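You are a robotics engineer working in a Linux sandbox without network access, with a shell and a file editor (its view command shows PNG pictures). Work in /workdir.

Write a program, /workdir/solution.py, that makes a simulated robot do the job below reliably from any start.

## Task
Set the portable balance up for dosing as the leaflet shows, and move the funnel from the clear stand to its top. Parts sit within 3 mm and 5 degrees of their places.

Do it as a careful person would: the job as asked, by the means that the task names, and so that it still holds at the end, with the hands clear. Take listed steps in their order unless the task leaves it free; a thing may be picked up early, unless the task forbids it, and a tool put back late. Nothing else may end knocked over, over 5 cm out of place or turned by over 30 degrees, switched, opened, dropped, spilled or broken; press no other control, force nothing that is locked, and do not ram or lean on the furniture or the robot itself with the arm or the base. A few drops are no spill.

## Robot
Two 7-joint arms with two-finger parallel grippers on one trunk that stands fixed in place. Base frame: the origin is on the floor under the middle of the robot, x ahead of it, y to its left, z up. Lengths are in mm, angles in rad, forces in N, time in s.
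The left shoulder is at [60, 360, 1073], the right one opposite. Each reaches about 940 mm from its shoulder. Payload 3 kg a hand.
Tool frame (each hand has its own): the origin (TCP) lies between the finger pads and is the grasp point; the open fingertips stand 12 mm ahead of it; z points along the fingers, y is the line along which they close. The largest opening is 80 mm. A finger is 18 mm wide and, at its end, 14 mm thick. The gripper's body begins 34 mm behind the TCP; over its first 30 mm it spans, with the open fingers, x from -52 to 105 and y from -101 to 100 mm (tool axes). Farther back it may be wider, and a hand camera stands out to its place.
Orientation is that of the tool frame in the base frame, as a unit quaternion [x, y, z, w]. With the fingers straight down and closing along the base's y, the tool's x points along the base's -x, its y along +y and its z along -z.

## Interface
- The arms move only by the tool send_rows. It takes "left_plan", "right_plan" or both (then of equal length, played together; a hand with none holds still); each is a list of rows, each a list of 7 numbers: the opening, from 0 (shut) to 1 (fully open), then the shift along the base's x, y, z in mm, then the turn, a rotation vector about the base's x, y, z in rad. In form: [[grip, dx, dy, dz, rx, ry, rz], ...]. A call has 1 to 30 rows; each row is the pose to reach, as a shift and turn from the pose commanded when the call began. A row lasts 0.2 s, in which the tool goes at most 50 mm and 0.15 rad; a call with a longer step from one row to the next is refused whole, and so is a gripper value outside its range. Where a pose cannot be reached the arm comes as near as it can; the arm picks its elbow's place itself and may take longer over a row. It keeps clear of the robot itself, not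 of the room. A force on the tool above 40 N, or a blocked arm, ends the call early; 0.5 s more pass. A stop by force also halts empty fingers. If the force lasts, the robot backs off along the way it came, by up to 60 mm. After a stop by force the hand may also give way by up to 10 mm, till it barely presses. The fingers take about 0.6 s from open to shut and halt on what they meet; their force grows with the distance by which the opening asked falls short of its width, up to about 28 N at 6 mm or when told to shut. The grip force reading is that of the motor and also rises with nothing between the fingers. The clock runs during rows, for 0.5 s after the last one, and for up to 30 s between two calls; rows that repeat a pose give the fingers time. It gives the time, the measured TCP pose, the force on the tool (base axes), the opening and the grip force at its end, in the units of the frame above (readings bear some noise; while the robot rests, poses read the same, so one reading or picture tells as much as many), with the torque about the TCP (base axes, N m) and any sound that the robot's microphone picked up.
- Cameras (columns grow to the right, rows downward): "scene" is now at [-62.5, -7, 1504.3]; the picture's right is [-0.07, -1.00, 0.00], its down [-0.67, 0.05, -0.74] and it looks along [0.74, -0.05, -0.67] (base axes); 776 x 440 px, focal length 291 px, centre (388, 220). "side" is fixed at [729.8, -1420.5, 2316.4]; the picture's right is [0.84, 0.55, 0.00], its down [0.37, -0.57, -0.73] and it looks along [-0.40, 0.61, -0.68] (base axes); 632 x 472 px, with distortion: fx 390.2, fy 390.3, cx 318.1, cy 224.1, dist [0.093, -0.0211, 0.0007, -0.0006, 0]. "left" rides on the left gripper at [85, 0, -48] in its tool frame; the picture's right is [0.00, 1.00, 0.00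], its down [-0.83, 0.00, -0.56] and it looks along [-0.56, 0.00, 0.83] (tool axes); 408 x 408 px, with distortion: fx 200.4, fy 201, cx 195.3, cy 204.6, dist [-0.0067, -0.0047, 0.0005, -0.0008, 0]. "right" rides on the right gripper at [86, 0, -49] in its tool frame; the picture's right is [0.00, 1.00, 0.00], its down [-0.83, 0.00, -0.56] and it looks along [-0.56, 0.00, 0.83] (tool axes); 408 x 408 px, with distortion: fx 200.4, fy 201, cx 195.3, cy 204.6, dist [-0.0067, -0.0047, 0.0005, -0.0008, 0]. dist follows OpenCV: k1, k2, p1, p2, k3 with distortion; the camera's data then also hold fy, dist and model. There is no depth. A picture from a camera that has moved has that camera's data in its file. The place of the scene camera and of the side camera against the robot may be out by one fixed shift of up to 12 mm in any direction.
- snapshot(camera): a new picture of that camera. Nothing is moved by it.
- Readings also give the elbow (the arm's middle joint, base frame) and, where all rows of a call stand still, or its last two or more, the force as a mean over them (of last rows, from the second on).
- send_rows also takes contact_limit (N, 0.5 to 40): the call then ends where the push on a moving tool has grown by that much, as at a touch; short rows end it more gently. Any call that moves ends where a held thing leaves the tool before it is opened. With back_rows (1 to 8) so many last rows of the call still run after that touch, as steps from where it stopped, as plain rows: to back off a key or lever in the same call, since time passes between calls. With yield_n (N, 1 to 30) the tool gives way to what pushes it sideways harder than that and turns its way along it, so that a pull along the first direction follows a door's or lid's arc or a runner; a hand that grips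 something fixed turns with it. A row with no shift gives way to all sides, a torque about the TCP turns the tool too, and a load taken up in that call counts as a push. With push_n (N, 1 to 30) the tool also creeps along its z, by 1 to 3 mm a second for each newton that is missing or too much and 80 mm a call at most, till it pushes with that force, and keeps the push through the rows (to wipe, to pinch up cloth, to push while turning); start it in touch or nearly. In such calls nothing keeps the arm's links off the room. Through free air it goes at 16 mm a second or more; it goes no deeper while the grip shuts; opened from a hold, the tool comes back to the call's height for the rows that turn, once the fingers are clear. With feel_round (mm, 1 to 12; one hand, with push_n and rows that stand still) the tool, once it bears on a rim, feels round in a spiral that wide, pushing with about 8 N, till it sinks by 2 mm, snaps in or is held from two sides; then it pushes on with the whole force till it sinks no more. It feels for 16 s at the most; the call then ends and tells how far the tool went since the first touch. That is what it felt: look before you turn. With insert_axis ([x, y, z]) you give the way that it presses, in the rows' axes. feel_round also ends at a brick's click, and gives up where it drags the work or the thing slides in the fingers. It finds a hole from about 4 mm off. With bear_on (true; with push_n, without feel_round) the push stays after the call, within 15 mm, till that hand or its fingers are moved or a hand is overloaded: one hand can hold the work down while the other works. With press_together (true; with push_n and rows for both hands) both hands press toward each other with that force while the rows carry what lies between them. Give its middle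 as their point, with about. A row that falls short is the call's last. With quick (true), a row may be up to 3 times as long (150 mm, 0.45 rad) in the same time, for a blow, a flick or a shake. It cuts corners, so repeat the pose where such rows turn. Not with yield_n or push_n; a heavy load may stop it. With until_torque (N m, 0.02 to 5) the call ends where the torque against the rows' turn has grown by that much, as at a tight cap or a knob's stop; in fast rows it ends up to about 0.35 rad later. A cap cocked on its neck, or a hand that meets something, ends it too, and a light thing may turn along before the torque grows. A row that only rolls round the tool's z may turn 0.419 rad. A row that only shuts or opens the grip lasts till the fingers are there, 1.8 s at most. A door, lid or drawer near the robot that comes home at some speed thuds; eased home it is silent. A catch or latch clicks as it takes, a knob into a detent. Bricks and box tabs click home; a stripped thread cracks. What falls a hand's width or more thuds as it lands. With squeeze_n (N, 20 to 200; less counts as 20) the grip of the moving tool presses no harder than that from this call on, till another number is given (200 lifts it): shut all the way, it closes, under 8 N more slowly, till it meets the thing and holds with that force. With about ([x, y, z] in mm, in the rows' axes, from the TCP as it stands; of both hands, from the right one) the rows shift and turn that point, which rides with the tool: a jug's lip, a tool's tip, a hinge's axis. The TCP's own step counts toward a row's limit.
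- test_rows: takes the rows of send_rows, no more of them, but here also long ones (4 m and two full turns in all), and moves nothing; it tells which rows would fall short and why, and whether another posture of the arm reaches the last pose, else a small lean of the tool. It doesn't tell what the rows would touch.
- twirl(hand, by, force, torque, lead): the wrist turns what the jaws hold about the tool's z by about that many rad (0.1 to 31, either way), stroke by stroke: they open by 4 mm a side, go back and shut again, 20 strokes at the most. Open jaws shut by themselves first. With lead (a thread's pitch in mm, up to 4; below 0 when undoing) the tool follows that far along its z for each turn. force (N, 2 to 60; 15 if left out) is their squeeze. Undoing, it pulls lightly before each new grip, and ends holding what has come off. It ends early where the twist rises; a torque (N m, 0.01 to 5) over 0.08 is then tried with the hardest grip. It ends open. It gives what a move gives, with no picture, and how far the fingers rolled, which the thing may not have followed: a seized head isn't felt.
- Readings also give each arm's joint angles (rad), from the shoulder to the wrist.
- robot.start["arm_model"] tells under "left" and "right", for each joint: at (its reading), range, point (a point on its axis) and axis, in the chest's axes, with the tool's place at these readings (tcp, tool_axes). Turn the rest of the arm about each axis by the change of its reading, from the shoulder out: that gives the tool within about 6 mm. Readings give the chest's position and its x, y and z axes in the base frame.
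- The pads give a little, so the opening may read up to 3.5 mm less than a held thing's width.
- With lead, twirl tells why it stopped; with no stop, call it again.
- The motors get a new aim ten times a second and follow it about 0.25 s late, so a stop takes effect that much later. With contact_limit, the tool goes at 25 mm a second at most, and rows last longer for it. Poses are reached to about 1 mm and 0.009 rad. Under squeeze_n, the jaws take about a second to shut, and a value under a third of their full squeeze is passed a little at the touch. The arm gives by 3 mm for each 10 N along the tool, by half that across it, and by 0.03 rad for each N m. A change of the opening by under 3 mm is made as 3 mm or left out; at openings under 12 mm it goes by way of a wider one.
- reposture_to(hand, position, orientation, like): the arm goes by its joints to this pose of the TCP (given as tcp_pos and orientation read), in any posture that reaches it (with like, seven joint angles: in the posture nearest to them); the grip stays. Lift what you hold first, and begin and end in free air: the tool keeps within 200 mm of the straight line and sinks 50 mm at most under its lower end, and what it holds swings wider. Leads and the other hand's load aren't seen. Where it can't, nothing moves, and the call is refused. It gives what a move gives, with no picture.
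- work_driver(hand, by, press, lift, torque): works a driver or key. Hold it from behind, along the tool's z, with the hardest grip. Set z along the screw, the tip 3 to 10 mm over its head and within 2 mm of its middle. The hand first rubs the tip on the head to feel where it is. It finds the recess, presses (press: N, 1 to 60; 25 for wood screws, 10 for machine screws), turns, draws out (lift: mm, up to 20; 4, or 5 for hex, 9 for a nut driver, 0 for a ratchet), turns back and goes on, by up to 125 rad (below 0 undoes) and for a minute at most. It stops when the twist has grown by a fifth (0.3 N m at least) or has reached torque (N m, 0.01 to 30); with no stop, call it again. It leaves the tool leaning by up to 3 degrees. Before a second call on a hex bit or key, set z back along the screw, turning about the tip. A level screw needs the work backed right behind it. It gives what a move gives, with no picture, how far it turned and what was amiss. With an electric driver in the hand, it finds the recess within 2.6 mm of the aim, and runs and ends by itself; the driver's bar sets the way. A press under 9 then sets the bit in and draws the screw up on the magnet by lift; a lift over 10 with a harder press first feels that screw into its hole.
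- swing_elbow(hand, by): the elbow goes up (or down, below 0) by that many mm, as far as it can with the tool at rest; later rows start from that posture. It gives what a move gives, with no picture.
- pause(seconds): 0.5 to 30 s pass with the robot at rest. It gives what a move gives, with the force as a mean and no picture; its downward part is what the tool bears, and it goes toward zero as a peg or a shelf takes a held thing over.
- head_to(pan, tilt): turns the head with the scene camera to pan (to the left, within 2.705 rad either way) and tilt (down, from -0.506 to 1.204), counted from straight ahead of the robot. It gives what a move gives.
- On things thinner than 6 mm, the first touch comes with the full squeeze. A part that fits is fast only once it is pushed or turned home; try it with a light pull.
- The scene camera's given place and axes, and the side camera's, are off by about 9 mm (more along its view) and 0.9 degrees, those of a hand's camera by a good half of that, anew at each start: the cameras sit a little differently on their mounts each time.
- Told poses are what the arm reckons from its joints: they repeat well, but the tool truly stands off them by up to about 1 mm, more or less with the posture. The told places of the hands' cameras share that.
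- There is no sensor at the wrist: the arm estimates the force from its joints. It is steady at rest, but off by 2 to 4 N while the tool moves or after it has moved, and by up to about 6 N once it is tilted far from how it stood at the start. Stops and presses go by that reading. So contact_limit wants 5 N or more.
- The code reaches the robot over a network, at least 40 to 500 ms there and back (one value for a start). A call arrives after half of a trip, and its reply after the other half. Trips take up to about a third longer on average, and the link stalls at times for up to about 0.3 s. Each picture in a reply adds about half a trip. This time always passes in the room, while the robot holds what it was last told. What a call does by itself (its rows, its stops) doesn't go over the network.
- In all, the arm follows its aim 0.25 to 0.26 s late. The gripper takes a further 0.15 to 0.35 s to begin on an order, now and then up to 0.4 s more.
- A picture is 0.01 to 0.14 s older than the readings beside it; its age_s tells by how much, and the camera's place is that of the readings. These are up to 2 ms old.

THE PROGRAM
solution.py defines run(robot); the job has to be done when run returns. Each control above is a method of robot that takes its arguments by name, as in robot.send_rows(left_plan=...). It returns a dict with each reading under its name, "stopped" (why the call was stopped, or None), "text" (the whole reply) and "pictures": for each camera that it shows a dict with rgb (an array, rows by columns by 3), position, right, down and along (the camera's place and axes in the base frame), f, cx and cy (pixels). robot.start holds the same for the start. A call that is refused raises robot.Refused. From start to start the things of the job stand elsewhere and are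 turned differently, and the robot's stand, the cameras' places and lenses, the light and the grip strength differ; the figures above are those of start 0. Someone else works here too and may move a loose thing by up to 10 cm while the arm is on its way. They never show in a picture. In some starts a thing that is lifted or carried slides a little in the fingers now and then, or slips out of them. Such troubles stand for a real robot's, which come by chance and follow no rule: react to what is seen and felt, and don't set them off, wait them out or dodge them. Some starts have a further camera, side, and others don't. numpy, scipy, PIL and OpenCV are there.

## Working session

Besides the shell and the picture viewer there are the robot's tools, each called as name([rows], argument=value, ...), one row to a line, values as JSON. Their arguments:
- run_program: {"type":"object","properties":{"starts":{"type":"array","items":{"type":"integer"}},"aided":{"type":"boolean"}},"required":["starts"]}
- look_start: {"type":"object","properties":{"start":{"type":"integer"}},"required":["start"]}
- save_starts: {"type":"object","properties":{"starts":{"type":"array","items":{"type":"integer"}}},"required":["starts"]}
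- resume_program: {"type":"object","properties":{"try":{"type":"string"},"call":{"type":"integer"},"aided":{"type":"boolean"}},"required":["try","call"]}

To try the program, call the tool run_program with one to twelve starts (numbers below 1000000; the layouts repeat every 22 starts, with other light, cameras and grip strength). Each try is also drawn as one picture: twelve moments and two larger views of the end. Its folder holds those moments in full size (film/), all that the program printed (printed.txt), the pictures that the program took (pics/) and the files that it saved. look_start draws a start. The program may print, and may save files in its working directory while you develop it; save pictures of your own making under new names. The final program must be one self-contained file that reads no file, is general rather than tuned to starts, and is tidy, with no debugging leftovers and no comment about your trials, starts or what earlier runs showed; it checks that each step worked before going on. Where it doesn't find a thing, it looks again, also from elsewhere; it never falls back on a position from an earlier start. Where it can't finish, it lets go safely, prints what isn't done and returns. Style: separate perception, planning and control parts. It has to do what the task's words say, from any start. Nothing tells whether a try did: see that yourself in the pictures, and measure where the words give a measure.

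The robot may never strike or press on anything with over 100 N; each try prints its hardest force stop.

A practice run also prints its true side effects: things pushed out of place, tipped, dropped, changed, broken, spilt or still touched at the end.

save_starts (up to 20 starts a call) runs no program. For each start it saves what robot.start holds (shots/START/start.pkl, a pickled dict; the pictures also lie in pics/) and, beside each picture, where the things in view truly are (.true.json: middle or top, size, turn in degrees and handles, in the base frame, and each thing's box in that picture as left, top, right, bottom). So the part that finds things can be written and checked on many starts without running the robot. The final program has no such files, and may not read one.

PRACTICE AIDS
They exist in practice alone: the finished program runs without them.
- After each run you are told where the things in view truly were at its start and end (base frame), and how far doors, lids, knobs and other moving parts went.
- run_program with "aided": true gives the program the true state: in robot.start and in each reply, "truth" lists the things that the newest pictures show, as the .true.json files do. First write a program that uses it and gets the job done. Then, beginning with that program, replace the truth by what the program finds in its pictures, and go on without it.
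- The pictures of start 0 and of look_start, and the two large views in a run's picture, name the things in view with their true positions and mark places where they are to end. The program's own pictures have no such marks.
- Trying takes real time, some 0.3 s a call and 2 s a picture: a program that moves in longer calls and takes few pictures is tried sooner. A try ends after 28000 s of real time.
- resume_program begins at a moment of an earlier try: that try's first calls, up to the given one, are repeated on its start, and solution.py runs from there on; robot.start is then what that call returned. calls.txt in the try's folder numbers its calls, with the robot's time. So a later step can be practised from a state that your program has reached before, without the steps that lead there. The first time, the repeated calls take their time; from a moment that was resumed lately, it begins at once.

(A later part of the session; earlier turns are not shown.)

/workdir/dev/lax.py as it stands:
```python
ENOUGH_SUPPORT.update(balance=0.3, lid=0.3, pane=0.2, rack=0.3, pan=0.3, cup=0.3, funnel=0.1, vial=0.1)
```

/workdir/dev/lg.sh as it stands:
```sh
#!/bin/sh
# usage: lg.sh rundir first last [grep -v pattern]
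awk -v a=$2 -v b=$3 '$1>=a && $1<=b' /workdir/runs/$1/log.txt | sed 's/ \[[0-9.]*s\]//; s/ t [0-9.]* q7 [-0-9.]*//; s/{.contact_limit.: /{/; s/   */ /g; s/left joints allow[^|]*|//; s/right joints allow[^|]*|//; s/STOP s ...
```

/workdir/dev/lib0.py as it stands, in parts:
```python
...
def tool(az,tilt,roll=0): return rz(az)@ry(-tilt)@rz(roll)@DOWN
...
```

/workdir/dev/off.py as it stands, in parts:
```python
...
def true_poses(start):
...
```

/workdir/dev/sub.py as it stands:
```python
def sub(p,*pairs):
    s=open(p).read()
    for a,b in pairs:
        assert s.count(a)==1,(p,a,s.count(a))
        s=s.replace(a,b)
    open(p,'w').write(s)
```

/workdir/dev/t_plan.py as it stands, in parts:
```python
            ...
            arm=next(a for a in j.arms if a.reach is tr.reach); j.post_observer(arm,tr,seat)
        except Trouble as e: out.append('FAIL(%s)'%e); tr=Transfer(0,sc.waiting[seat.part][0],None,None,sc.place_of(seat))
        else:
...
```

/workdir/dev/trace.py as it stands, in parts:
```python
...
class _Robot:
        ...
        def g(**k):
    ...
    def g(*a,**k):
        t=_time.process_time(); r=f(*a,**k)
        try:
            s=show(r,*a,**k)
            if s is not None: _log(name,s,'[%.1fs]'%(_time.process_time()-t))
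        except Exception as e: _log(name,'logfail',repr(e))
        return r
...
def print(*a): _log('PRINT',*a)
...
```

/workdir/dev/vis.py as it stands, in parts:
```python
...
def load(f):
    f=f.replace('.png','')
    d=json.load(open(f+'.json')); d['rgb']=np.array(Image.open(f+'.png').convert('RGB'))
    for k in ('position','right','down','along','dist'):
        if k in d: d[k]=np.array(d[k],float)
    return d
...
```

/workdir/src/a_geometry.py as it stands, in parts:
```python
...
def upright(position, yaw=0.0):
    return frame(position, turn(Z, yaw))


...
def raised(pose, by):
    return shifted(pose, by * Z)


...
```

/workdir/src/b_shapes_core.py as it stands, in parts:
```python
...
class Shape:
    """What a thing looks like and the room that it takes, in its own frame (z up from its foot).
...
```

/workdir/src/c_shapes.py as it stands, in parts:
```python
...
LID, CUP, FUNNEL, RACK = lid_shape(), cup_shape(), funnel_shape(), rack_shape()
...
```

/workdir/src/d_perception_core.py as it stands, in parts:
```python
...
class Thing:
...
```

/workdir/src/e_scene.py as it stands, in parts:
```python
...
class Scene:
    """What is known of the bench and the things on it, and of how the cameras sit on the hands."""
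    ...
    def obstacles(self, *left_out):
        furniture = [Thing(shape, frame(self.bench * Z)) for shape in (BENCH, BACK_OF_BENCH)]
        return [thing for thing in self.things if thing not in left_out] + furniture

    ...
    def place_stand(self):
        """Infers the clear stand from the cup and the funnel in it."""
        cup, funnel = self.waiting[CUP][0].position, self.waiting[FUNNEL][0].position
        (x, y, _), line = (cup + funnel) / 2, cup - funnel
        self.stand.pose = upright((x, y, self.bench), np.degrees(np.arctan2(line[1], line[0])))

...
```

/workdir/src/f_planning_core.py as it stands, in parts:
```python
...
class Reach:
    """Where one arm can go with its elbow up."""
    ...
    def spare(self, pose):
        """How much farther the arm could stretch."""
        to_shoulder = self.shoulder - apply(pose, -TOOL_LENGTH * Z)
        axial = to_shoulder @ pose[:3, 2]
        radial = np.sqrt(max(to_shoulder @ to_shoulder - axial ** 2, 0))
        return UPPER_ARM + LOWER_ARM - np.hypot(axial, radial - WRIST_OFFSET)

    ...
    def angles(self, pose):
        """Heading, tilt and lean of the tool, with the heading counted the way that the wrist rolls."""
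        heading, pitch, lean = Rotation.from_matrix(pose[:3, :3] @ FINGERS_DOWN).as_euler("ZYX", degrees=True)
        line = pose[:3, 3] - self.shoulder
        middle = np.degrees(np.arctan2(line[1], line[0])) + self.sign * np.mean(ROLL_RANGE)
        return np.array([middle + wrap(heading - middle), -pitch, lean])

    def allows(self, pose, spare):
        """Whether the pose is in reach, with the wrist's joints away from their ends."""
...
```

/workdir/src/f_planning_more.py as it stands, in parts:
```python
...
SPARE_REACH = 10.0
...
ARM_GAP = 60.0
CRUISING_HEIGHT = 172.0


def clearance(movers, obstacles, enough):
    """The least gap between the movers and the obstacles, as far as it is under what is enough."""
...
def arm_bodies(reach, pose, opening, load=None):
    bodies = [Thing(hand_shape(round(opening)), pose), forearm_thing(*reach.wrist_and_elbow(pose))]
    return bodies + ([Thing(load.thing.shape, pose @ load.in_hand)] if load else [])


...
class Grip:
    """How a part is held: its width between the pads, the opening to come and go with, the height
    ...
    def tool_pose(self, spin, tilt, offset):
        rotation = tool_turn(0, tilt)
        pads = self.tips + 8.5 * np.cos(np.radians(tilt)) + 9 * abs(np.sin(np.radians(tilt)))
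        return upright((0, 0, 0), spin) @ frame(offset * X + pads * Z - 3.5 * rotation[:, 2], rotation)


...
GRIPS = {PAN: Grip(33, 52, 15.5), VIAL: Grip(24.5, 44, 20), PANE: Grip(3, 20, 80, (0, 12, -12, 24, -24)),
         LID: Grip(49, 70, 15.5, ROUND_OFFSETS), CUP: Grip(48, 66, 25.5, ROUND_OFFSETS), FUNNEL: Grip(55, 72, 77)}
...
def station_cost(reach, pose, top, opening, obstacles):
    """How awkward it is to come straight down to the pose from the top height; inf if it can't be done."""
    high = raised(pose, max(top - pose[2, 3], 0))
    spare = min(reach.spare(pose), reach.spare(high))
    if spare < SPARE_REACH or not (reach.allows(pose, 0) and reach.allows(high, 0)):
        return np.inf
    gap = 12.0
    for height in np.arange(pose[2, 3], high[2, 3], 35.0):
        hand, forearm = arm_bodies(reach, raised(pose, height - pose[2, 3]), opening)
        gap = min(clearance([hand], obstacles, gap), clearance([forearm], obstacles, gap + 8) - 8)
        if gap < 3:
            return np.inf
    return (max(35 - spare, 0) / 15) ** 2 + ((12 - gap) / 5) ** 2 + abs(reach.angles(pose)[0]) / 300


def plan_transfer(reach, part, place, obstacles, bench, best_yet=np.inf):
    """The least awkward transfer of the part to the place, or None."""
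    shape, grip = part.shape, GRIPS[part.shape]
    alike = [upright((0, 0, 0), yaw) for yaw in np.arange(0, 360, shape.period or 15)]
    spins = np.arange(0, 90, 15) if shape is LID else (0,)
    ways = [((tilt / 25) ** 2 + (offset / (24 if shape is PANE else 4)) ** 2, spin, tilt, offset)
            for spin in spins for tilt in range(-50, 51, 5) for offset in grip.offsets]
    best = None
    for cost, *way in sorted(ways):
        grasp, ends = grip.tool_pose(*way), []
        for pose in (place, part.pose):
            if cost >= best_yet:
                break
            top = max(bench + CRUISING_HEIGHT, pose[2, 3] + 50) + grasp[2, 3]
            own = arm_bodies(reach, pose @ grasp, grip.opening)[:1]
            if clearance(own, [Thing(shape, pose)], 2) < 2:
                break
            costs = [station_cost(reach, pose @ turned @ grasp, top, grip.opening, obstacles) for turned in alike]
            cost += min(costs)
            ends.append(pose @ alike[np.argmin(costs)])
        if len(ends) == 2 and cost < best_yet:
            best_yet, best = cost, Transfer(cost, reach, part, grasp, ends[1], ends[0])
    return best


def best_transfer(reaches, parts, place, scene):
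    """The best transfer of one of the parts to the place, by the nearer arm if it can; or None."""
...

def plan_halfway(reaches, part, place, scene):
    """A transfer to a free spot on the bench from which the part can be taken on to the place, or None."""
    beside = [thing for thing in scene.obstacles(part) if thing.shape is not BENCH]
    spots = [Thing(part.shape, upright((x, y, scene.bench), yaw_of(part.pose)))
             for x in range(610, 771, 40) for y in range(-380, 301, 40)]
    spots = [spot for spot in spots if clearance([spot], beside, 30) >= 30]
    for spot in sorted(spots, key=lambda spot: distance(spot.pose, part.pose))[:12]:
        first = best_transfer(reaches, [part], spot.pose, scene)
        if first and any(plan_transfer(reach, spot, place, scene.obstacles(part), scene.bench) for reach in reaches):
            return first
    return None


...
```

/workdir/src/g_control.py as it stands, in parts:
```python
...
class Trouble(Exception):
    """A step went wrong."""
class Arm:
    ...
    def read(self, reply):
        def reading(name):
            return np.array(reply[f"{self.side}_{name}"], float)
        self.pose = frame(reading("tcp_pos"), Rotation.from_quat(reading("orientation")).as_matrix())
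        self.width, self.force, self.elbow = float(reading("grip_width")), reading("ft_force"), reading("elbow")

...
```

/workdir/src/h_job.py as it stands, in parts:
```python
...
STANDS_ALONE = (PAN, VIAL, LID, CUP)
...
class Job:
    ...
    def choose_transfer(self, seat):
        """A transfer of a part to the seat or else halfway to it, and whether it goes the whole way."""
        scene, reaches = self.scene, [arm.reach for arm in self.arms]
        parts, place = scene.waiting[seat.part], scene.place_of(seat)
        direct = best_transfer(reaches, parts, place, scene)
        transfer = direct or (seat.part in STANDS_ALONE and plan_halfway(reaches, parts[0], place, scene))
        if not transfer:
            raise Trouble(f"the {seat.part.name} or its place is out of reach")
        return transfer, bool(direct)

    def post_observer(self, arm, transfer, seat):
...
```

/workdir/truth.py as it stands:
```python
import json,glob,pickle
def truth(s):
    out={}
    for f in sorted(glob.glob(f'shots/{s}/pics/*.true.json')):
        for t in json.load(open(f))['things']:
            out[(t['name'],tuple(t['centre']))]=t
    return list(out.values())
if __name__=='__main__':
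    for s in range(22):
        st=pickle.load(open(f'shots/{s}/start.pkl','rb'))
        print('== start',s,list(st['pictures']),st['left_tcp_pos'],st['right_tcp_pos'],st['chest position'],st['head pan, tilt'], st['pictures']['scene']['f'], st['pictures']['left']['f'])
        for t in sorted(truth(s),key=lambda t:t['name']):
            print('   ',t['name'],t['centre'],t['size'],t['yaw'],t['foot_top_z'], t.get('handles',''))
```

```bash
cd /workdir && sed -i 's/Transfer(0,sc.waiting/Transfer(0,None,sc.waiting/' dev/t_plan.py && python3 - <<'E'
exec(open('/workdir/dev/off.py').read())
T=true_poses(20); sc=Scene()
for sh,ps in T.items():
    for t,p in zip(sc.waiting[sh],ps): t.pose=p
sc.place_stand(); r=Reach('right',(60,-360,1073)); cup=sc.waiting[CUP][0]; g=GRIPS[CUP]
for tilt in (30,35,40,45,50,55,60,-40,-45,-50,-55,-60):
    out=[]
    for off in (0,-8,8):
        gr=g.tool_pose(0,tilt,off); best=None
        for yaw in range(0,360,15):
            p=upright(cup.position,yaw)@gr; h,f=arm_bodies(r,p,g.opening)
            if r.spare(p)>-5 and (best is None or r.spare(p)>best[1]): best=(yaw,round(r.spare(p)),round(r.spare(raised(p,108))),int(r.allows(p,-9)),round(clearance([h],sc.obstacles(cup),20)),round(clearance([h],[Thing(CUP,upright(cup.position,yaw))],20)),round(clearance([f],sc.obstacles(cup),30)))
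        out.append(best)
    print(tilt,*out)
E
```

```text
30 None (15, 2, 10, 1, 1, 9, 30) None
35 (15, 3, 13, 1, 3, 9, 30) (15, 10, 21, 1, -1, 9, 30) None
40 (15, 9, 22, 1, 2, 9, 30) (15, 17, 30, 1, -3, 9, 30) (15, 1, 15, 1, -3, 9, 30)
45 (15, 14, 30, 1, -3, 9, 30) (15, 21, 38, 1, -4, 9, 30) (15, 6, 22, 1, -5, 9, 30)
50 (15, 16, 35, 1, -4, 9, 30) (15, 23, 43, 0, -5, 9, 30) (15, 8, 27, 1, -9, 9, 30)
55 (0, 16, 37, 0, -8, 9, 30) (15, 23, 46, 0, -7, 9, 30) (15, 8, 30, 0, -11, 9, 30)
60 (30, 16, 37, 1, -24, 9, 30) (30, 23, 44, 1, -22, 9, 30) (30, 9, 30, 1, -27, 7, 30)
-40 (195, 9, 22, 1, 1, 9, 30) (195, 1, 15, 1, 1, 9, 30) (195, 17, 30, 1, -2, 9, 30)
-45 (195, 14, 30, 1, 0, 9, 30) (195, 6, 22, 1, 1, 9, 30) (195, 21, 38, 1, -4, 9, 30)
-50 (195, 16, 35, 0, -1, 9, 30) (195, 8, 27, 0, -1, 9, 30) (195, 23, 43, 0, -5, 9, 30)
-55 (180, 16, 37, 0, -8, 9, 30) (195, 8, 30, 0, -6, 9, 30) (195, 23, 46, 0, -7, 9, 30)
-60 (210, 16, 37, 0, -11, 9, 30) (210, 9, 30, 0, -11, 9, 30) (210, 23, 44, 0, -10, 9, 30)
```

```bash
cd /workdir && python3 - <<'E'
exec(open('/workdir/dev/off.py').read())
T=true_poses(20); sc=Scene()
for sh,ps in T.items():
    for t,p in zip(sc.waiting[sh],ps): t.pose=p
sc.place_stand(); r=Reach('right',(60,-360,1073)); cup=sc.waiting[CUP][0]; g=GRIPS[CUP]; R=[]
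for tilt in (25,30,35,40,45,50,-30,-35,-40,-45,-50):
    for off in (0,-4,4,-8,8):
        gr=g.tool_pose(0,tilt,off)
        for yaw in np.arange(0,360,7.5):
            p=upright(cup.position,yaw)@gr
            if r.spare(p)<0 or not r.allows(p,-9): continue
            h,f=arm_bodies(r,p,g.opening); c=[(round(clearance([h],[o],20)),o.shape.name) for o in sc.obstacles(cup)]
            R.append((min(r.spare(p)-4,min(c)[0]),tilt,off,float(yaw),round(r.spare(p)),min(c)))
for x in sorted(R,key=lambda x:-x[0])[:8]: print(x[1:])
E
```

```text
(40, 0, 15.0, 9, (2, 'funnel'))
(-40, -4, 195.0, 5, (2, 'funnel'))
(35, -4, 15.0, 6, (1, 'funnel'))
(35, -8, 22.5, 9, (1, 'stand'))
(-35, 4, 195.0, 6, (1, 'funnel'))
(-40, 0, 195.0, 9, (1, 'funnel'))
(-45, -4, 195.0, 10, (1, 'funnel'))
(-45, -8, 195.0, 6, (1, 'funnel'))
```

```bash
cd /workdir && python3 - <<'E'
exec(open('/workdir/dev/off.py').read())
T=true_poses(20); sc=Scene()
for sh,ps in T.items():
    for t,p in zip(sc.waiting[sh],ps): t.pose=p
sc.place_stand(); r=Reach('right',(60,-360,1073)); cup=sc.waiting[CUP][0]
for g in (Grip(48,66,25.5),Grip(48,58,25.5),Grip(48,58,29)):
  R=[]
  for tilt in (30,35,40,45,50,-35,-40,-45,-50):
    for off in (0,-4,4,-8,8):
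        gr=g.tool_pose(0,tilt,off)
        for yaw in np.r_[-7.5:45:7.5,172.5:225:7.5]:
            p=upright(cup.position,yaw)@gr
            if r.spare(p)<0 or not r.allows(p,-9): continue
            h,f=arm_bodies(r,p,g.opening); c=[(round(clearance([h],[o],20)),o.shape.name) for o in sc.obstacles(cup)]
            R.append((min(r.spare(p)-4,min(c)[0]),tilt,off,float(yaw),round(r.spare(p)),min(c),h))
  print(g)
  for x in sorted(R,key=lambda x:-x[0])[:4]: print(x[1:-1],[round(clearance([Thing(Shape('s',[so]),x[-1].pose)],sc.obstacles(cup),20)) for so in x[-1].shape.solids])
E
```

```text
Grip(width=48, opening=66, tips=25.5, offsets=(0,))
(40, 0, 15.0, 9, (2, 'funnel')) [5, 20, 2, 10, 20, 5, 2, 5, 19]
(-40, -4, 195.0, 5, (2, 'funnel')) [5, 2, 13, 20, 20, 5, 19, 5, 5]
(35, -4, 15.0, 6, (1, 'funnel')) [4, 20, 5, 11, 20, 5, 1, 5, 20]
(35, -8, 22.5, 9, (1, 'stand')) [8, 20, 1, 6, 20, 5, 2, 5, 20]
Grip(width=48, opening=58, tips=25.5, offsets=(0,))
(35, -4, 15.0, 6, (2, 'funnel')) [4, 20, 5, 11, 20, 5, 2, 5, 20]
(40, 0, 15.0, 9, (2, 'funnel')) [5, 20, 2, 10, 20, 5, 2, 5, 19]
(-40, -4, 195.0, 5, (2, 'funnel')) [5, 2, 13, 20, 20, 5, 19, 5, 5]
(35, -8, 22.5, 9, (1, 'stand')) [8, 20, 1, 6, 20, 5, 2, 5, 20]
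Grip(width=48, opening=58, tips=29, offsets=(0,))
(-40, 0, 195.0, 10, (4, 'funnel')) [5, 4, 16, 20, 20, 9, 20, 9, 4]
(35, -4, 15.0, 7, (3, 'funnel')) [4, 20, 7, 12, 20, 9, 3, 9, 20]
(-35, 4, 195.0, 7, (3, 'funnel')) [4, 7, 12, 20, 20, 9, 20, 9, 3]
(40, 0, 15.0, 10, (2, 'stand')) [5, 20, 2, 11, 20, 9, 4, 9, 20]
```

```bash
cd /workdir && python3 - <<'E'
exec(open('dev/sub.py').read())
sub('src/f_planning_more.py',
('if spare < SPARE_REACH or not','if spare < SPARE_REACH / 2 or not'),
('''        if gap < 3:
            return np.inf
    return (max(35 - spare, 0) / 15) ** 2 + ((12 - gap) / 5) ** 2 + abs(reach.angles(pose)[0]) / 300
''','''        if gap < 0.5:
            return np.inf
    tightness = 3 * max(3 - gap, 0) + max(SPARE_REACH - spare, 0)
    return (max(35 - spare, 0) / 15) ** 2 + ((12 - gap) / 5) ** 2 + tightness + abs(reach.angles(pose)[0]) / 300
'''),
('shape.period or 15)]','shape.period or 7.5)]'),
('''def plan_halfway(reaches, part, place, scene):
    """A transfer to a free spot on the bench from which the part can be taken on to the place, or None."""''',
'''def plan_halfway(reaches, part, place, scene, most_cost):
    """A transfer to a free spot on the bench from which the part is easily taken on to the place, or None."""'''),
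('''        first = best_transfer(reaches, [part], spot.pose, scene)
        if first and any(plan_transfer(reach, spot, place, scene.obstacles(part), scene.bench) for reach in reaches):
            return first
''','''        if any(plan_transfer(reach, spot, place, scene.obstacles(part), scene.bench, AWKWARD / 2) for reach in reaches):
            first = best_transfer(reaches, [part], spot.pose, scene)
            return first if first and first.cost < most_cost else None
'''),
('[spot], beside, 30) >= 30]','[spot], beside, 35) >= 35]'),
('CRUISING_HEIGHT = 172.0\n','CRUISING_HEIGHT = 172.0\nAWKWARD = 9.0\n'))
sub('src/h_job.py',
('''        transfer = direct or (seat.part in STANDS_ALONE and plan_halfway(reaches, parts[0], place, scene))
        if not transfer:
            raise Trouble(f"the {seat.part.name} or its place is out of reach")
        return transfer, bool(direct)
''','''        cost = direct.cost if direct else np.inf
        if cost > AWKWARD and seat.part in STANDS_ALONE:
            halfway = plan_halfway(reaches, parts[0], place, scene, cost - 4)
            if halfway:
                return halfway, False
        if not direct:
            raise Trouble(f"the {seat.part.name} or its place is out of reach")
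        return direct, True
'''))
E
echo 8 20 | xargs -P 2 -n 1 python3 dev/t_plan.py | sort -n; dev/build.sh dev/lax.py dev/trace.py
```

```text
8 B17/28 HALF3[ 770. -180.] paR0(18,5,o0|74) viR1(18,5,o0|58) paL3(-73,35,o14|68) paL3(18,35,o14|78) paL1(-73,5,o0|75) paL0(17,5,o0|63) liL10(-162,-40,o10|78) cuR2(-5,10,o1|51) fuR0(2,10,o1|82) 36s
20 B15/24 paR0(15,-0,o0|71) viR1(8,-0,o0|56) paL4(-75,35,o14|65) paL3(15,35,o14|81) paL0(-75,5,o0|65) paL0(15,5,o0|81) liL0(-15,15,o1|69) cuR14(-83,-40,o2|51) fuR1(-0,25,o1|84) 53s
```

run_program(starts=[2,8,20,21,5,6,7,9], aided=true)

```text
start 2: the program ran to its end; ended at 606 s after 399 calls; force stops 0; side effects: none; picture: runs/020_start2/film.png
truly, at the start (base frame, mm): black vial pan middle [733.0, -240.0, 738.0], turned -108.0 degrees; dosing vial middle [735.0, -334.0, 753.0], turned -81.0 degrees; glass pane middle [737.0, 205.0, 782.0], turned -14.0 degrees; glass pane middle [728.0, 167.0, 782.0], turned -14.0 degrees; glass pane middle [719.0, 128.0, 782.0], turned -14.0 degrees; glass pane middle [709.0, 89.0, 782.0], turned -14.0 degrees; shield lid middle [909.0, 225.0, 740.0], turned -84.0 degrees; black funnel cup middle [842.0, -305.0, 810.0], turned -71.0 degrees; powder funnel middle [865.0, -371.0, 795.0], turned -71.0 degrees; pane rack middle [723.0, 147.0, 739.0], turned -104.0 degrees; clear stand middle [854.0, -339.0, 767.0], turned -71.0 degrees; portable balance middle [780.0, -50.0, 798.0], turned -90.0 degrees
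truly, at the end (base frame, mm): black vial pan middle [776.0, -30.0, 787.0], turned -123.0 degrees; dosing vial middle [777.0, -30.0, 816.0], turned -73.0 degrees; glass pane middle [760.0, 25.0, 820.0], turned 16.0 degrees; glass pane middle [721.0, -46.0, 820.0], turned -75.0 degrees; glass pane middle [791.0, -86.0, 820.0], turned 16.0 degrees; glass pane middle [830.0, -14.0, 820.0], turned -74.0 degrees; shield lid middle [775.0, -31.0, 880.0], turned -74.0 degrees; black funnel cup middle [775.0, -31.0, 896.0], turned -55.0 degrees; powder funnel middle [775.0, -31.0, 894.0], turned -77.0 degrees; pane rack middle [723.0, 148.0, 739.0], turned -104.0 degrees; clear stand middle [854.0, -341.0, 767.0], turned -71.0 degrees

start 8: the program ran to its end; ended at 452 s after 239 calls; force stops 0; side effects: none; picture: runs/020_start8/film.png
truly, at the start (base frame, mm): black vial pan middle [848.0, -216.0, 738.0], turned -114.0 degrees; dosing vial middle [622.0, -266.0, 753.0], turned -67.0 degrees; glass pane middle [642.0, 247.0, 782.0], turned 32.0 degrees; glass pane middle [663.0, 213.0, 782.0], turned 32.0 degrees; glass pane middle [684.0, 179.0, 782.0], turned 32.0 degrees; glass pane middle [706.0, 145.0, 782.0], turned 32.0 degrees; shield lid middle [926.0, 174.0, 740.0], turned -100.0 degrees; black funnel cup middle [811.0, -316.0, 810.0], turned -99.0 degrees; powder funnel middle [801.0, -385.0, 795.0], turned -99.0 degrees; pane rack middle [674.0, 196.0, 739.0], turned -58.0 degrees; portable balance middle [780.0, -50.0, 798.0], turned -90.0 degrees
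truly, at the end (base frame, mm): black vial pan middle [772.0, -35.0, 787.0], turned 81.0 degrees; dosing vial middle [772.0, -35.0, 816.0], turned -52.0 degrees; glass pane middle [640.0, 250.0, 782.0], turned 32.0 degrees; glass pane middle [716.0, -49.0, 820.0], turned -75.0 degrees; glass pane middle [826.0, -21.0, 820.0], turned -75.0 degrees; glass pane middle [786.0, -90.0, 820.0], turned 15.0 degrees; shield lid middle [926.0, 174.0, 740.0], turned -100.0 degrees; black funnel cup middle [811.0, -316.0, 810.0], turned -99.0 degrees; powder funnel middle [801.0, -385.0, 795.0], turned -99.0 degrees; pane rack middle [672.0, 199.0, 739.0], turned -58.0 degrees; portable balance middle [742.0, -43.0, 798.0], turned -75.0 degrees; clear stand middle [806.0, -351.0, 767.0], turned -99.0 degrees

start 20: the program ran to its end; ended at 577 s after 330 calls; force stops 0; side effects: none; picture: runs/020_start20/film.png
truly, at the start (base frame, mm): black vial pan middle [757.0, -271.0, 738.0], turned -88.0 degrees; dosing vial middle [776.0, -332.0, 753.0], turned -115.0 degrees; glass pane middle [649.0, 215.0, 782.0], turned -4.0 degrees; glass pane middle [646.0, 175.0, 782.0], turned -4.0 degrees; glass pane middle [643.0, 135.0, 782.0], turned -4.0 degrees; glass pane middle [641.0, 95.0, 782.0], turned -4.0 degrees; shield lid middle [801.0, 125.0, 740.0], turned -86.0 degrees; black funnel cup middle [945.0, -205.0, 810.0], turned -126.0 degrees; powder funnel middle [903.0, -262.0, 795.0], turned -126.0 degrees; pane rack middle [645.0, 155.0, 739.0], turned -94.0 degrees
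truly, at the end (base frame, mm): black vial pan middle [769.0, -42.0, 787.0], turned -58.0 degrees; dosing vial middle [769.0, -42.0, 816.0], turned -100.0 degrees; glass pane middle [755.0, 14.0, 820.0], turned 15.0 degrees; glass pane middle [714.0, -56.0, 820.0], turned -75.0 degrees; glass pane middle [784.0, -97.0, 820.0], turned 15.0 degrees; glass pane middle [825.0, -27.0, 820.0], turned -75.0 degrees; shield lid middle [770.0, -42.0, 880.0], turned -75.0 degrees; black funnel cup middle [770.0, -43.0, 896.0], turned -142.0 degrees; powder funnel middle [770.0, -43.0, 894.0], turned -125.0 degrees; pane rack middle [645.0, 159.0, 739.0], turned -94.0 degrees

start 21: the program ran to its end; ended at 430 s after 221 calls; force stops 0; side effects: none; picture: runs/020_start21/film.png
truly, at the start (base frame, mm): black vial pan middle [607.0, -105.0, 738.0], turned -106.0 degrees; dosing vial middle [604.0, -284.0, 753.0], turned -95.0 degrees; glass pane middle [691.0, 292.0, 782.0], turned 15.0 degrees; glass pane middle [701.0, 253.0, 782.0], turned 15.0 degrees; glass pane middle [711.0, 214.0, 782.0], turned 15.0 degrees; glass pane middle [722.0, 176.0, 782.0], turned 15.0 degrees; shield lid middle [932.0, 215.0, 740.0], turned -99.0 degrees; black funnel cup middle [822.0, -199.0, 810.0], turned -94.0 degrees; powder funnel middle [817.0, -269.0, 795.0], turned -94.0 degrees; pane rack middle [706.0, 234.0, 739.0], turned -75.0 degrees; clear stand middle [819.0, -235.0, 767.0], turned -94.0 degrees; portable balance middle [780.0, -50.0, 798.0], turned -90.0 degrees
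truly, at the end (base frame, mm): black vial pan middle [780.0, -26.0, 787.0], turned -89.0 degrees; dosing vial middle [781.0, -26.0, 816.0], turned -79.0 degrees; glass pane middle [687.0, 298.0, 782.0], turned 17.0 degrees; glass pane middle [699.0, 258.0, 782.0], turned 17.0 degrees; glass pane middle [711.0, 220.0, 782.0], turned 17.0 degrees; glass pane middle [723.0, 182.0, 782.0], turned 17.0 degrees; shield lid middle [932.0, 215.0, 740.0], turned -99.0 degrees; black funnel cup middle [822.0, -199.0, 810.0], turned -94.0 degrees; powder funnel middle [817.0, -269.0, 795.0], turned -94.0 degrees; pane rack middle [706.0, 239.0, 739.0], turned -73.0 degrees; portable balance middle [751.0, -34.0, 798.0], turned -74.0 degrees; clear stand middle [819.0, -235.0, 767.0], turned -94.0 degrees

start 5: the program ran to its end; ended at 726 s after 327 calls; force stops 0; side effects: none; picture: runs/020_start5/film.png
truly, at the start (base frame, mm): black vial pan middle [681.0, -188.0, 738.0], turned -100.0 degrees; dosing vial middle [614.0, -249.0, 753.0], turned -99.0 degrees; glass pane middle [684.0, 205.0, 782.0], turned -22.0 degrees; glass pane middle [669.0, 168.0, 782.0], turned -22.0 degrees; glass pane middle [654.0, 131.0, 782.0], turned -22.0 degrees; glass pane middle [638.0, 94.0, 782.0], turned -22.0 degrees; shield lid middle [892.0, 211.0, 740.0], turned -116.0 degrees; black funnel cup middle [827.0, -277.0, 810.0], turned -61.0 degrees; powder funnel middle [861.0, -338.0, 795.0], turned -61.0 degrees; pane rack middle [661.0, 150.0, 739.0], turned -112.0 degrees; clear stand middle [845.0, -308.0, 767.0], turned -61.0 degrees; portable balance middle [780.0, -50.0, 798.0], turned -90.0 degrees
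truly, at the end (base frame, mm): black vial pan middle [780.0, -25.0, 787.0], turned -84.0 degrees; dosing vial middle [781.0, -25.0, 816.0], turned -83.0 degrees; glass pane middle [835.0, -9.0, 820.0], turned -74.0 degrees; glass pane middle [797.0, -80.0, 820.0], turned 16.0 degrees; glass pane middle [726.0, -41.0, 820.0], turned -74.0 degrees; glass pane middle [764.0, 29.0, 820.0], turned 16.0 degrees; shield lid middle [781.0, -26.0, 880.0], turned -164.0 degrees; black funnel cup middle [782.0, -25.0, 896.0], turned -60.0 degrees; powder funnel middle [782.0, -25.0, 894.0], turned -60.0 degrees; pane rack middle [662.0, 152.0, 739.0], turned -113.0 degrees; clear stand middle [845.0, -309.0, 767.0], turned -61.0 degrees

start 6: the program ran to its end; ended at 234 s after 124 calls; force stops 0; side effects: none; picture: runs/020_start6/film.png
truly, at the start (base frame, mm): black vial pan middle [667.0, -184.0, 738.0], turned -92.0 degrees; dosing vial middle [810.0, -372.0, 753.0], turned -79.0 degrees; glass pane middle [668.0, 310.0, 782.0], turned 22.0 degrees; glass pane middle [683.0, 273.0, 782.0], turned 22.0 degrees; glass pane middle [698.0, 236.0, 782.0], turned 22.0 degrees; glass pane middle [713.0, 199.0, 782.0], turned 22.0 degrees; shield lid middle [899.0, 240.0, 740.0], turned -81.0 degrees; black funnel cup middle [901.0, -205.0, 810.0], turned -128.0 degrees; powder funnel middle [858.0, -260.0, 795.0], turned -128.0 degrees; pane rack middle [691.0, 254.0, 739.0], turned -68.0 degrees; portable balance middle [780.0, -50.0, 798.0], turned -90.0 degrees; clear stand middle [879.0, -233.0, 767.0], turned -128.0 degrees
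truly, at the end (base frame, mm): black vial pan middle [782.0, -25.0, 787.0], turned -98.0 degrees; dosing vial middle [782.0, -25.0, 816.0], turned -86.0 degrees; glass pane middle [676.0, 289.0, 795.0], turned 22.0 degrees; glass pane middle [684.0, 271.0, 782.0], turned 22.0 degrees; glass pane middle [698.0, 235.0, 782.0], turned 22.0 degrees; glass pane middle [713.0, 198.0, 782.0], turned 22.0 degrees; shield lid middle [899.0, 240.0, 740.0], turned -81.0 degrees; black funnel cup middle [901.0, -205.0, 810.0], turned -128.0 degrees; powder funnel middle [858.0, -260.0, 795.0], turned -128.0 degrees; pane rack middle [691.0, 254.0, 739.0], turned -68.0 degrees; portable balance middle [753.0, -34.0, 798.0], turned -74.0 degrees

start 7: the program ran to its end; ended at 607 s after 380 calls; force stops 0; side effects: none; picture: runs/020_start7/film.png
truly, at the start (base frame, mm): black vial pan middle [626.0, -115.0, 738.0], turned -91.0 degrees; dosing vial middle [713.0, -205.0, 753.0], turned -98.0 degrees; glass pane middle [630.0, 196.0, 782.0], turned 1.0 degrees; glass pane middle [630.0, 156.0, 782.0], turned 1.0 degrees; glass pane middle [631.0, 116.0, 782.0], turned 1.0 degrees; glass pane middle [631.0, 76.0, 782.0], turned 1.0 degrees; shield lid middle [816.0, 132.0, 740.0], turned -89.0 degrees; black funnel cup middle [894.0, -194.0, 810.0], turned -77.0 degrees; powder funnel middle [909.0, -263.0, 795.0], turned -77.0 degrees; pane rack middle [631.0, 136.0, 739.0], turned -89.0 degrees; clear stand middle [902.0, -229.0, 767.0], turned -77.0 degrees; portable balance middle [780.0, -50.0, 798.0], turned -90.0 degrees
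truly, at the end (base frame, mm): black vial pan middle [767.0, -41.0, 787.0], turned 99.0 degrees; dosing vial middle [768.0, -41.0, 816.0], turned -85.0 degrees; glass pane middle [753.0, 14.0, 820.0], turned 15.0 degrees; glass pane middle [713.0, -56.0, 820.0], turned -75.0 degrees; glass pane middle [782.0, -96.0, 820.0], turned 15.0 degrees; glass pane middle [823.0, -27.0, 820.0], turned -75.0 degrees; shield lid middle [768.0, -41.0, 880.0], turned -75.0 degrees; black funnel cup middle [768.0, -40.0, 896.0], turned -62.0 degrees; powder funnel middle [768.0, -40.0, 894.0], turned -84.0 degrees; pane rack middle [631.0, 136.0, 739.0], turned -89.0 degrees

start 9: the program ran to its end; ended at 375 s after 191 calls; force stops 0; side effects: none; picture: runs/020_start9/film.png
truly, at the start (base frame, mm): black vial pan middle [632.0, -221.0, 738.0], turned -64.0 degrees; dosing vial middle [825.0, -381.0, 753.0], turned -70.0 degrees; glass pane middle [676.0, 224.0, 782.0], turned -6.0 degrees; glass pane middle [672.0, 184.0, 782.0], turned -6.0 degrees; glass pane middle [668.0, 144.0, 782.0], turned -6.0 degrees; glass pane middle [664.0, 105.0, 782.0], turned -6.0 degrees; shield lid middle [897.0, 212.0, 740.0], turned -86.0 degrees; black funnel cup middle [809.0, -237.0, 810.0], turned -89.0 degrees; powder funnel middle [810.0, -307.0, 795.0], turned -89.0 degrees; clear stand middle [809.0, -273.0, 767.0], turned -89.0 degrees; pane rack middle [670.0, 164.0, 739.0], turned -96.0 degrees; portable balance middle [780.0, -50.0, 798.0], turned -90.0 degrees
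truly, at the end (base frame, mm): black vial pan middle [771.0, -35.0, 787.0], turned -50.0 degrees; dosing vial middle [771.0, -34.0, 816.0], turned -49.0 degrees; glass pane middle [676.0, 225.0, 782.0], turned -6.0 degrees; glass pane middle [670.0, 206.0, 795.0], turned -6.0 degrees; glass pane middle [668.0, 144.0, 782.0], turned -6.0 degrees; glass pane middle [663.0, 104.0, 782.0], turned -6.0 degrees; shield lid middle [897.0, 212.0, 740.0], turned -86.0 degrees; black funnel cup middle [809.0, -237.0, 810.0], turned -89.0 degrees; powder funnel middle [810.0, -307.0, 795.0], turned -89.0 degrees; pane rack middle [670.0, 164.0, 739.0], turned -96.0 degrees; portable balance middle [742.0, -43.0, 798.0], turned -76.0 degrees; clear stand middle [809.0, -273.0, 767.0], turned -89.0 degrees
```

```bash
cd /workdir && cat > dev/sum.sh <<'E'
#!/bin/sh
# usage: sum.sh run starts...
r=$1; shift
for s in "$@"; do echo "== $s"; W=250 /workdir/dev/lg.sh ${r}_start$s 0 9999 | grep 'TROUBLE\|STOP\|ODD\|heard\|Error' | sed 's/STOP \([0-9]*\) (\([a-z]*\) hand): the force on the tool.*/STOP force/; s/ | stopped.*//' | awk '/ODD/{if(o++>1)next} {print}' | cut -c1-${W:-130}; done
E
chmod +x dev/sum.sh; dev/sum.sh 020 2 8 20 21 5 6 7 9
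```

```text
== 2
54 rows r 9 [ 43.8 209.9 0.2] g0 -> [ 752.3 -147.2 925.6] f [ 0.1 -0.9 0.1] w 0.0 STOP 4 (right hand): the held thing left the too
54 TEXT  heard: thud
54 TROUBLE the pan slipped out of the fingers
85 rows r 10 [ 0. 0. -10.9] g0 {7.0} -> [775.6 -29.7 809.5] f [1.5 0.7 1.2] w 32.8 STOP force
89 rows r 9 [ 0. 0. -10.3] g0 {7.0} -> [775.8 -29. 809.8] f [-0.5 0.1 1.3] w 32.8 STOP force
99 rows r 10 [ 0. 0. -11.3] g0 {7.0} -> [776.1 -29.4 810.1] f [-1.7 -1.1 1. ] w 32.8 STOP force
106 rows r 10 [ 0. 0. -11.3] g0 {7.0} -> [774. -28.4 808.9] f [1.3 0.1 1.4] w 32.5 STOP force
114 rows r 10 [ 0. 0. -11.] g0 {7.0} -> [775.4 -27.3 810.6] f [-0.5 0.7 0.2] w 32.5 STOP force
226 TROUBLE the right arm was stopped on its way
== 8
230 TROUBLE the right arm was stopped on its way
234 TROUBLE the right arm was stopped on its way
237 TROUBLE the right arm was stopped on its way
239 TROUBLE the pane or its place is out of reach
== 20
== 21
119 TROUBLE the left arm was stopped on its way
123 rows l 16 [ 0. 0. -40.] g0 {7.0} -> [677.9 289.5 849.1] f [-0.1 0.8 0.6] w 2.5 STOP force
143 TROUBLE the left arm was stopped on its way
147 rows l 16 [ 0. 0. -40.] g0 {7.0} -> [688.9 250. 847.9] f [-0.1 0.6 1.7] w 2.5 STOP force
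167 TROUBLE the left arm was stopped on its way
170 rows l 16 [ 0. 0. -40.] g0 {7.0} -> [677.4 290.5 847.4] f [1.3 0. 0.1] w 2.5 STOP force
190 TROUBLE the left arm was stopped on its way
193 rows l 16 [ 0. 0. -40.] g0 {7.0} -> [675.5 292. 857.1] f [-0.1 0.1 3.1] w 2.3 STOP force
213 TROUBLE the left arm was stopped on its way
216 rows l 16 [ 0. 0. -40.] g0 {7.0} -> [674.9 294.6 847.3] f [-0.9 1.5 1.4] w 2.5 STOP force
221 TROUBLE could not take the pane
== 5
132 TROUBLE no clear way for the left arm
== 6
113 TROUBLE the left arm was stopped on its way
117 rows l 16 [ 0. 0. -40.] g0 {7.0} -> [654.3 304.9 848.9] f [-2.5 -0.7 -0.9] w 2.9 STOP force
119 ODD [('glass pane', [676.0, 289.0, 795.0], 22.0, 27)]
120 ODD [('glass pane', [676.0, 289.0, 795.0], 22.0, 27)]
124 TROUBLE the left arm was stopped on its way
== 7
55 rows r 10 [ 0. 0. -11.3] g0 {7.0} -> [809.7 -49.4 812.5] f [-2.4 -0.5 0.5] w 32.4 STOP force
59 rows r 10 [ 0. 0. -11.9] g0 {7.0} -> [809.6 -49.7 812.7] f [-0.7 -0.3 0.5] w 32.4 STOP force
63 rows r 10 [ 0. 0. -11.] g0 {7.0} -> [810.2 -49.3 812.5] f [-0.6 0.4 -1.7] w 32.4 STOP force
185 TROUBLE the right arm was stopped on its way
== 9
115 TROUBLE the left arm was stopped on its way
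118 rows l 16 [ 0. 0. -40.] g0 {7.0} -> [647.7 106.1 851. ] f [ 0.8 -0.5 2.1] w 2.7 STOP force
135 TROUBLE the left arm was stopped on its way
138 rows l 16 [ 0. 0. -40.] g0 {7.0} -> [656.5 183.7 850.7] f [ 0.2 -0.1 1.9] w 2.7 STOP force
158 TROUBLE the left arm was stopped on its way
161 rows l 16 [ 0. 0. -40.] g0 {7.0} -> [647.1 104.3 850.7] f [-1.7 0.7 2.7] w 2.7 STOP force
178 TROUBLE the left arm was stopped on its way
181 rows l 16 [ 0. 0. -40.] g0 {7.0} -> [654.2 182.6 851.2] f [0. 0.2 3.2] w 2.7 STOP force
183 ODD [('glass pane', [670.0, 206.0, 795.0], -6.0, 27)]
184 ODD [('glass pane', [670.0, 206.0, 795.0], -6.0, 27)]
189 TROUBLE the pane is not where it was
191 TROUBLE could not take the pane
```

```bash
cd /workdir && W=260 dev/lg.sh 020_start21 105 124 'is_seen' | cut -c1-250; W=330 dev/lg.sh 020_start8 228 230 'is_seen' ; W=330 dev/lg.sh 020_start2 225 226 'is_seen'
```

```text
105 rows r 6 [ -86.3 -102.1 76.9] g80 -> [ 694.7 -127.8 988.5] f [ 1.7 1.2 -0.3] w 80.0
106 rows l 13 [ 30.9 164.6 26.8] g20 -> [677.9 289.3 912.3] f [0.1 2.3 1.1] w 20.0
108 rows l 6 [ -0.7 0.3 -56. ] g20 -> [677.4 288.5 855.6] f [-1.1 1.5 -1.8] w 20.0
110 rows l 2 [0.5 0. 0.1] g20 {12.0} -> [677.5 288.6 855.7] f [-1.2 1.4 -1.9] w 20.0
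111 rows l 2 [-0.2 0.6 0.3] g20 {12.0} -> [677.7 289.2 855.9] f [-1.8 1.3 -2.9] w 20.0
112 rows l 2 [-0.4 -0. 0.1] g20 {12.0} -> [677.7 289.3 855.7] f [-1.8 1.3 -2.9] w 20.0
113 rows l 2 [-0.4 -0.1 0.3] g20 {12.0} -> [676.6 289.5 856.6] f [-0.8 1.3 -1.9] w 20.0
114 rows l 10 [ 0. 0. -28.] g20 {7.0} -> [676.8 289.4 828.9] f [-1.2 2.1 0.4] w 20.0
116 rows l 3 [0. 0. 0.] g0 -> [677. 289. 828.8] f [-1.3 1.5 0.6] w 2.5
117 rows l 9 [ 0. 0. 30.] g0 {12.0} -> [676.8 289.6 858.5] f [ 1. 2. -2.1] w 2.5
118 rows l 9 [ 0. 0. 134.2] g0 -> [676.9 289.3 992.8] f [ 0.5 1.9 -0.8] w 2.5
119 rows l 16 [ 155.4 -285.3 -0.1] g0 -> [726.9 194.1 990.8] f [-0.2 1.2 -0.9] w 2.5
119 TEXT left hand out of reach, approached as far as the arm can: row 6 (row 6: joint 5, 6 at its end (1 is at the shoulder); short by 23.0 mm and 0.105 rad) | left joints allow a turn about the tool's z of: [0.698, -4.887]
119 TROUBLE the left arm was stopped on its way
119 PRINT Trying again, as the left arm was stopped on its way.
120 rows l 2 [0. 0. 1.7] g0 -> [726.7 194.6 992.6] f [-0.2 1.3 -1.1] w 2.5
121 rows l 6 [-49.3 94.2 0.1] g0 -> [677.2 289.1 993.6] f [ 0.4 1.2 -1.7] w 2.5
122 rows l 15 [ 0. 0. -124.] g0 {12.0} -> [677.7 288.8 869.2] f [-0.2 2.4 0.5] w 2.5
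123 rows l 16 [ 0. 0. -40.] g0 {7.0} -> [677.9 289.5 849.1] f [-0.1 0.8 0.6] w 2.5 STOP 11 (left hand): the force on the tool changed by as much as was asked; the commanded pose now lies on the row's line, as far along as the tool got
123 TEXT  stopped in row 11 (left hand): the force on the tool changed by as much as was asked; the commanded pose now lies on the row's line, as far along as the tool got
124 rows l 3 [0. 0. 0.] g20 -> [677.9 288.7 849. ] f [ 0.2 0.8 -0.5] w 19.6
229 measure_seated the front pane in its slots [0.8 0.8] [ 0.3 1.4 0.2 0.8 -0.2 -0.2]
229 choose_transfer the left pane in its slots left cost 0.2 grasp [-0.3 0. 92.7] pick [32.3 5. -0. ] spare 228 place [14.9 5. -0. ] spare 46 whole True
229 plan_view [ 806.1 -174.3 955.4] [104. 45.7 0. ]
230 rows r 18 [292.1 1.1 -6.9] g80 -> [ 441.1 -205.8 961.4] f [-1.8 2.1 2.5] w 80.1
230 TEXT right hand out of reach, approached as far as the arm can: row 3 (row 3: joint 3, 4, 6 at its end (1 is at the shoulder); short by 12.0 mm and 0.0 rad) | right joints allow a turn about the tool's z of: [1.92, -3.665]
230 TROUBLE the right arm was stopped on its way
230 PRINT Trying again, as the right arm was stopped on its way.
225 measure_seated the right pane in its slots [0.3 0.7] [ 0.1 0.5 -0.3 0.7 -0.2 -0.2]
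225 choose_transfer the front pane in its slots left cost 0.5 grasp [-0.3 0. 92.7] pick [-13.7 5. 0. ] spare 128 place [-74.2 5. -0. ] spare 45 whole True
225 plan_view [ 586.5 -195.7 956.3] [48. 45.7 -0. ]
226 rows r 17 [-225. 85.1 -83.1] g80 -> [ 558.7 -204.7 978.8] f [-1.5 2.5 0.8] w 80.0
226 TEXT right hand out of reach, approached as far as the arm can: row 16 (row 16: the arm would meet the other arm; short by 37.0 mm and 0.0 rad) | right joints allow a turn about the tool's z of: [0.0, 0.0]
226 TROUBLE the right arm was stopped on its way
226 PRINT Trying again, as the right arm was stopped on its way.
```

```bash
cd /workdir && ls runs/020_start21; sed -n 119p runs/020_start21/calls.txt | cut -c1-200; python3 - <<'E'
import pickle,numpy as np
s=pickle.load(open('shots/0/start.pkl','rb'))
for side in ('left','right'):
    m=s['arm_model'][side]
    for k,v in m.items(): print(side,k,np.round(np.array(v),3).tolist())
E
W=200 dev/lg.sh 020_start21 100 105 | grep 'choose\|plan_view'; for s in 6 9; do W=220 dev/lg.sh 020_start$s 90 116 | grep 'choose\|out of reach' ; done;  W=220 dev/lg.sh 020_start7 184 185 | grep 'choose\|out of reach\|plan_v'; W=220 dev/lg.sh 020_start5 118 132 | grep 'choose\|TROUB\|rows' | tail -3
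```

```text
calls.txt
events.pkl
film
film.png
log.txt
pics
printed.txt
solution.py
119 235.1 s send_rows
left at [0.12, -0.275, 0.152, 2.422, 0.049, 0.99, 0.241]
left range [[-2.862, 2.862], [-1.728, 1.728], [-2.862, 2.862], [0.105, 3.037], [-2.862, 2.862], [-0.576, 3.124], [-3.648, 2.077]]
left point [[60.0, 360.0, 0.0], [60.0, 360.0, 0.0], [-25.1, 370.3, 304.2], [51.4, 348.5, 326.3], [406.5, 257.5, 185.2], [406.5, 257.5, 185.2], [492.1, 236.6, 78.3]]
left axis [[0.0, 0.0, -1.0], [0.12, 0.993, 0.0], [0.269, -0.032, -0.963], [0.263, 0.964, 0.041], [-0.813, 0.199, 0.547], [0.238, 0.971, 0.0], [-0.002, 0.0, 1.0]]
104 choose_transfer the back pane in its slots left cost 3.9 grasp [-14. 0. 95.] pick [15.1 35. 0. ] spare 266 place [-74. 35. -0.] spare 22 whole True
104 plan_view [ 695.2 -128. 989.1] [40. 35.7 -0. ]
101 choose_transfer the back pane in its slots left cost 4.0 grasp [-14. 0. 95.] pick [22.6 35. 0. ] spare 286 place [-74. 35. -0.] spare 21 whole True
113 TEXT left hand out of reach, approached as far as the arm can: row 8 (row 8: joint 5, 6 at its end (1 is at the shoulder); short by 21.0 mm and 0.105 rad) | left joints allow a turn about the tool's z of: [0.698, -5.
103 choose_transfer the back pane in its slots left cost 3.6 grasp [-14. 0. 95.] pick [-5.9 35. 0. ] spare 249 place [-76.1 35. -0. ] spare 25 whole True
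115 TEXT left hand out of reach, approached as far as the arm can: row 2 (row 2: joint 5, 6 at its end (1 is at the shoulder); short by 12.0 mm and 0.017 rad) | left joints allow a turn about the tool's z of: [1.222, -4.
184 choose_transfer the front pane in its slots left cost 0.5 grasp [-0.3 0. 92.7] pick [ 0.9 5. -0. ] spare 218 place [-75.3 5. 0. ] spare 48 whole True
184 plan_view [ 507.6 -183. 964.4] [32. 45.7 -0. ]
185 TEXT right hand out of reach, approached as far as the arm can: row 13 (row 13: joint 4 at its end (1 is at the shoulder); short by 21.0 mm and 0.087 rad) | right joints allow a turn about the tool's z of: [3.316, -2
131 choose_transfer the right pane in its slots left cost 4.0 grasp [-14.2 0. 95. ] pick [-21.5 40. 0. ] spare 270 place [16.2 40. 0. ] spare 31 whole True
132 rows r 9 [ 122.2 -147.3 49.7] g80 -> [ 818.2 -275.1 1037.3] f [ 1. -0.3 -0.8] w 80.0
132 TROUBLE no clear way for the left armTraceback (most recent call last):
    return bound(*args, **kwds)
numpy._core._exceptions._UFuncOutputCastingError: Cannot cast ufunc 'multiply' output from dtype('float64') to dtype('bool') with casting rule 'same_kind'

During handling of the above exception, another exception occurred:

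Traceback (most recent call last):
  File "<stdin>", line 5, in <module>
numpy._core._exceptions._UFuncOutputCastingError: Cannot cast ufunc 'multiply' output from dtype('float64') to dtype('bool') with casting rule 'same_kind'
```

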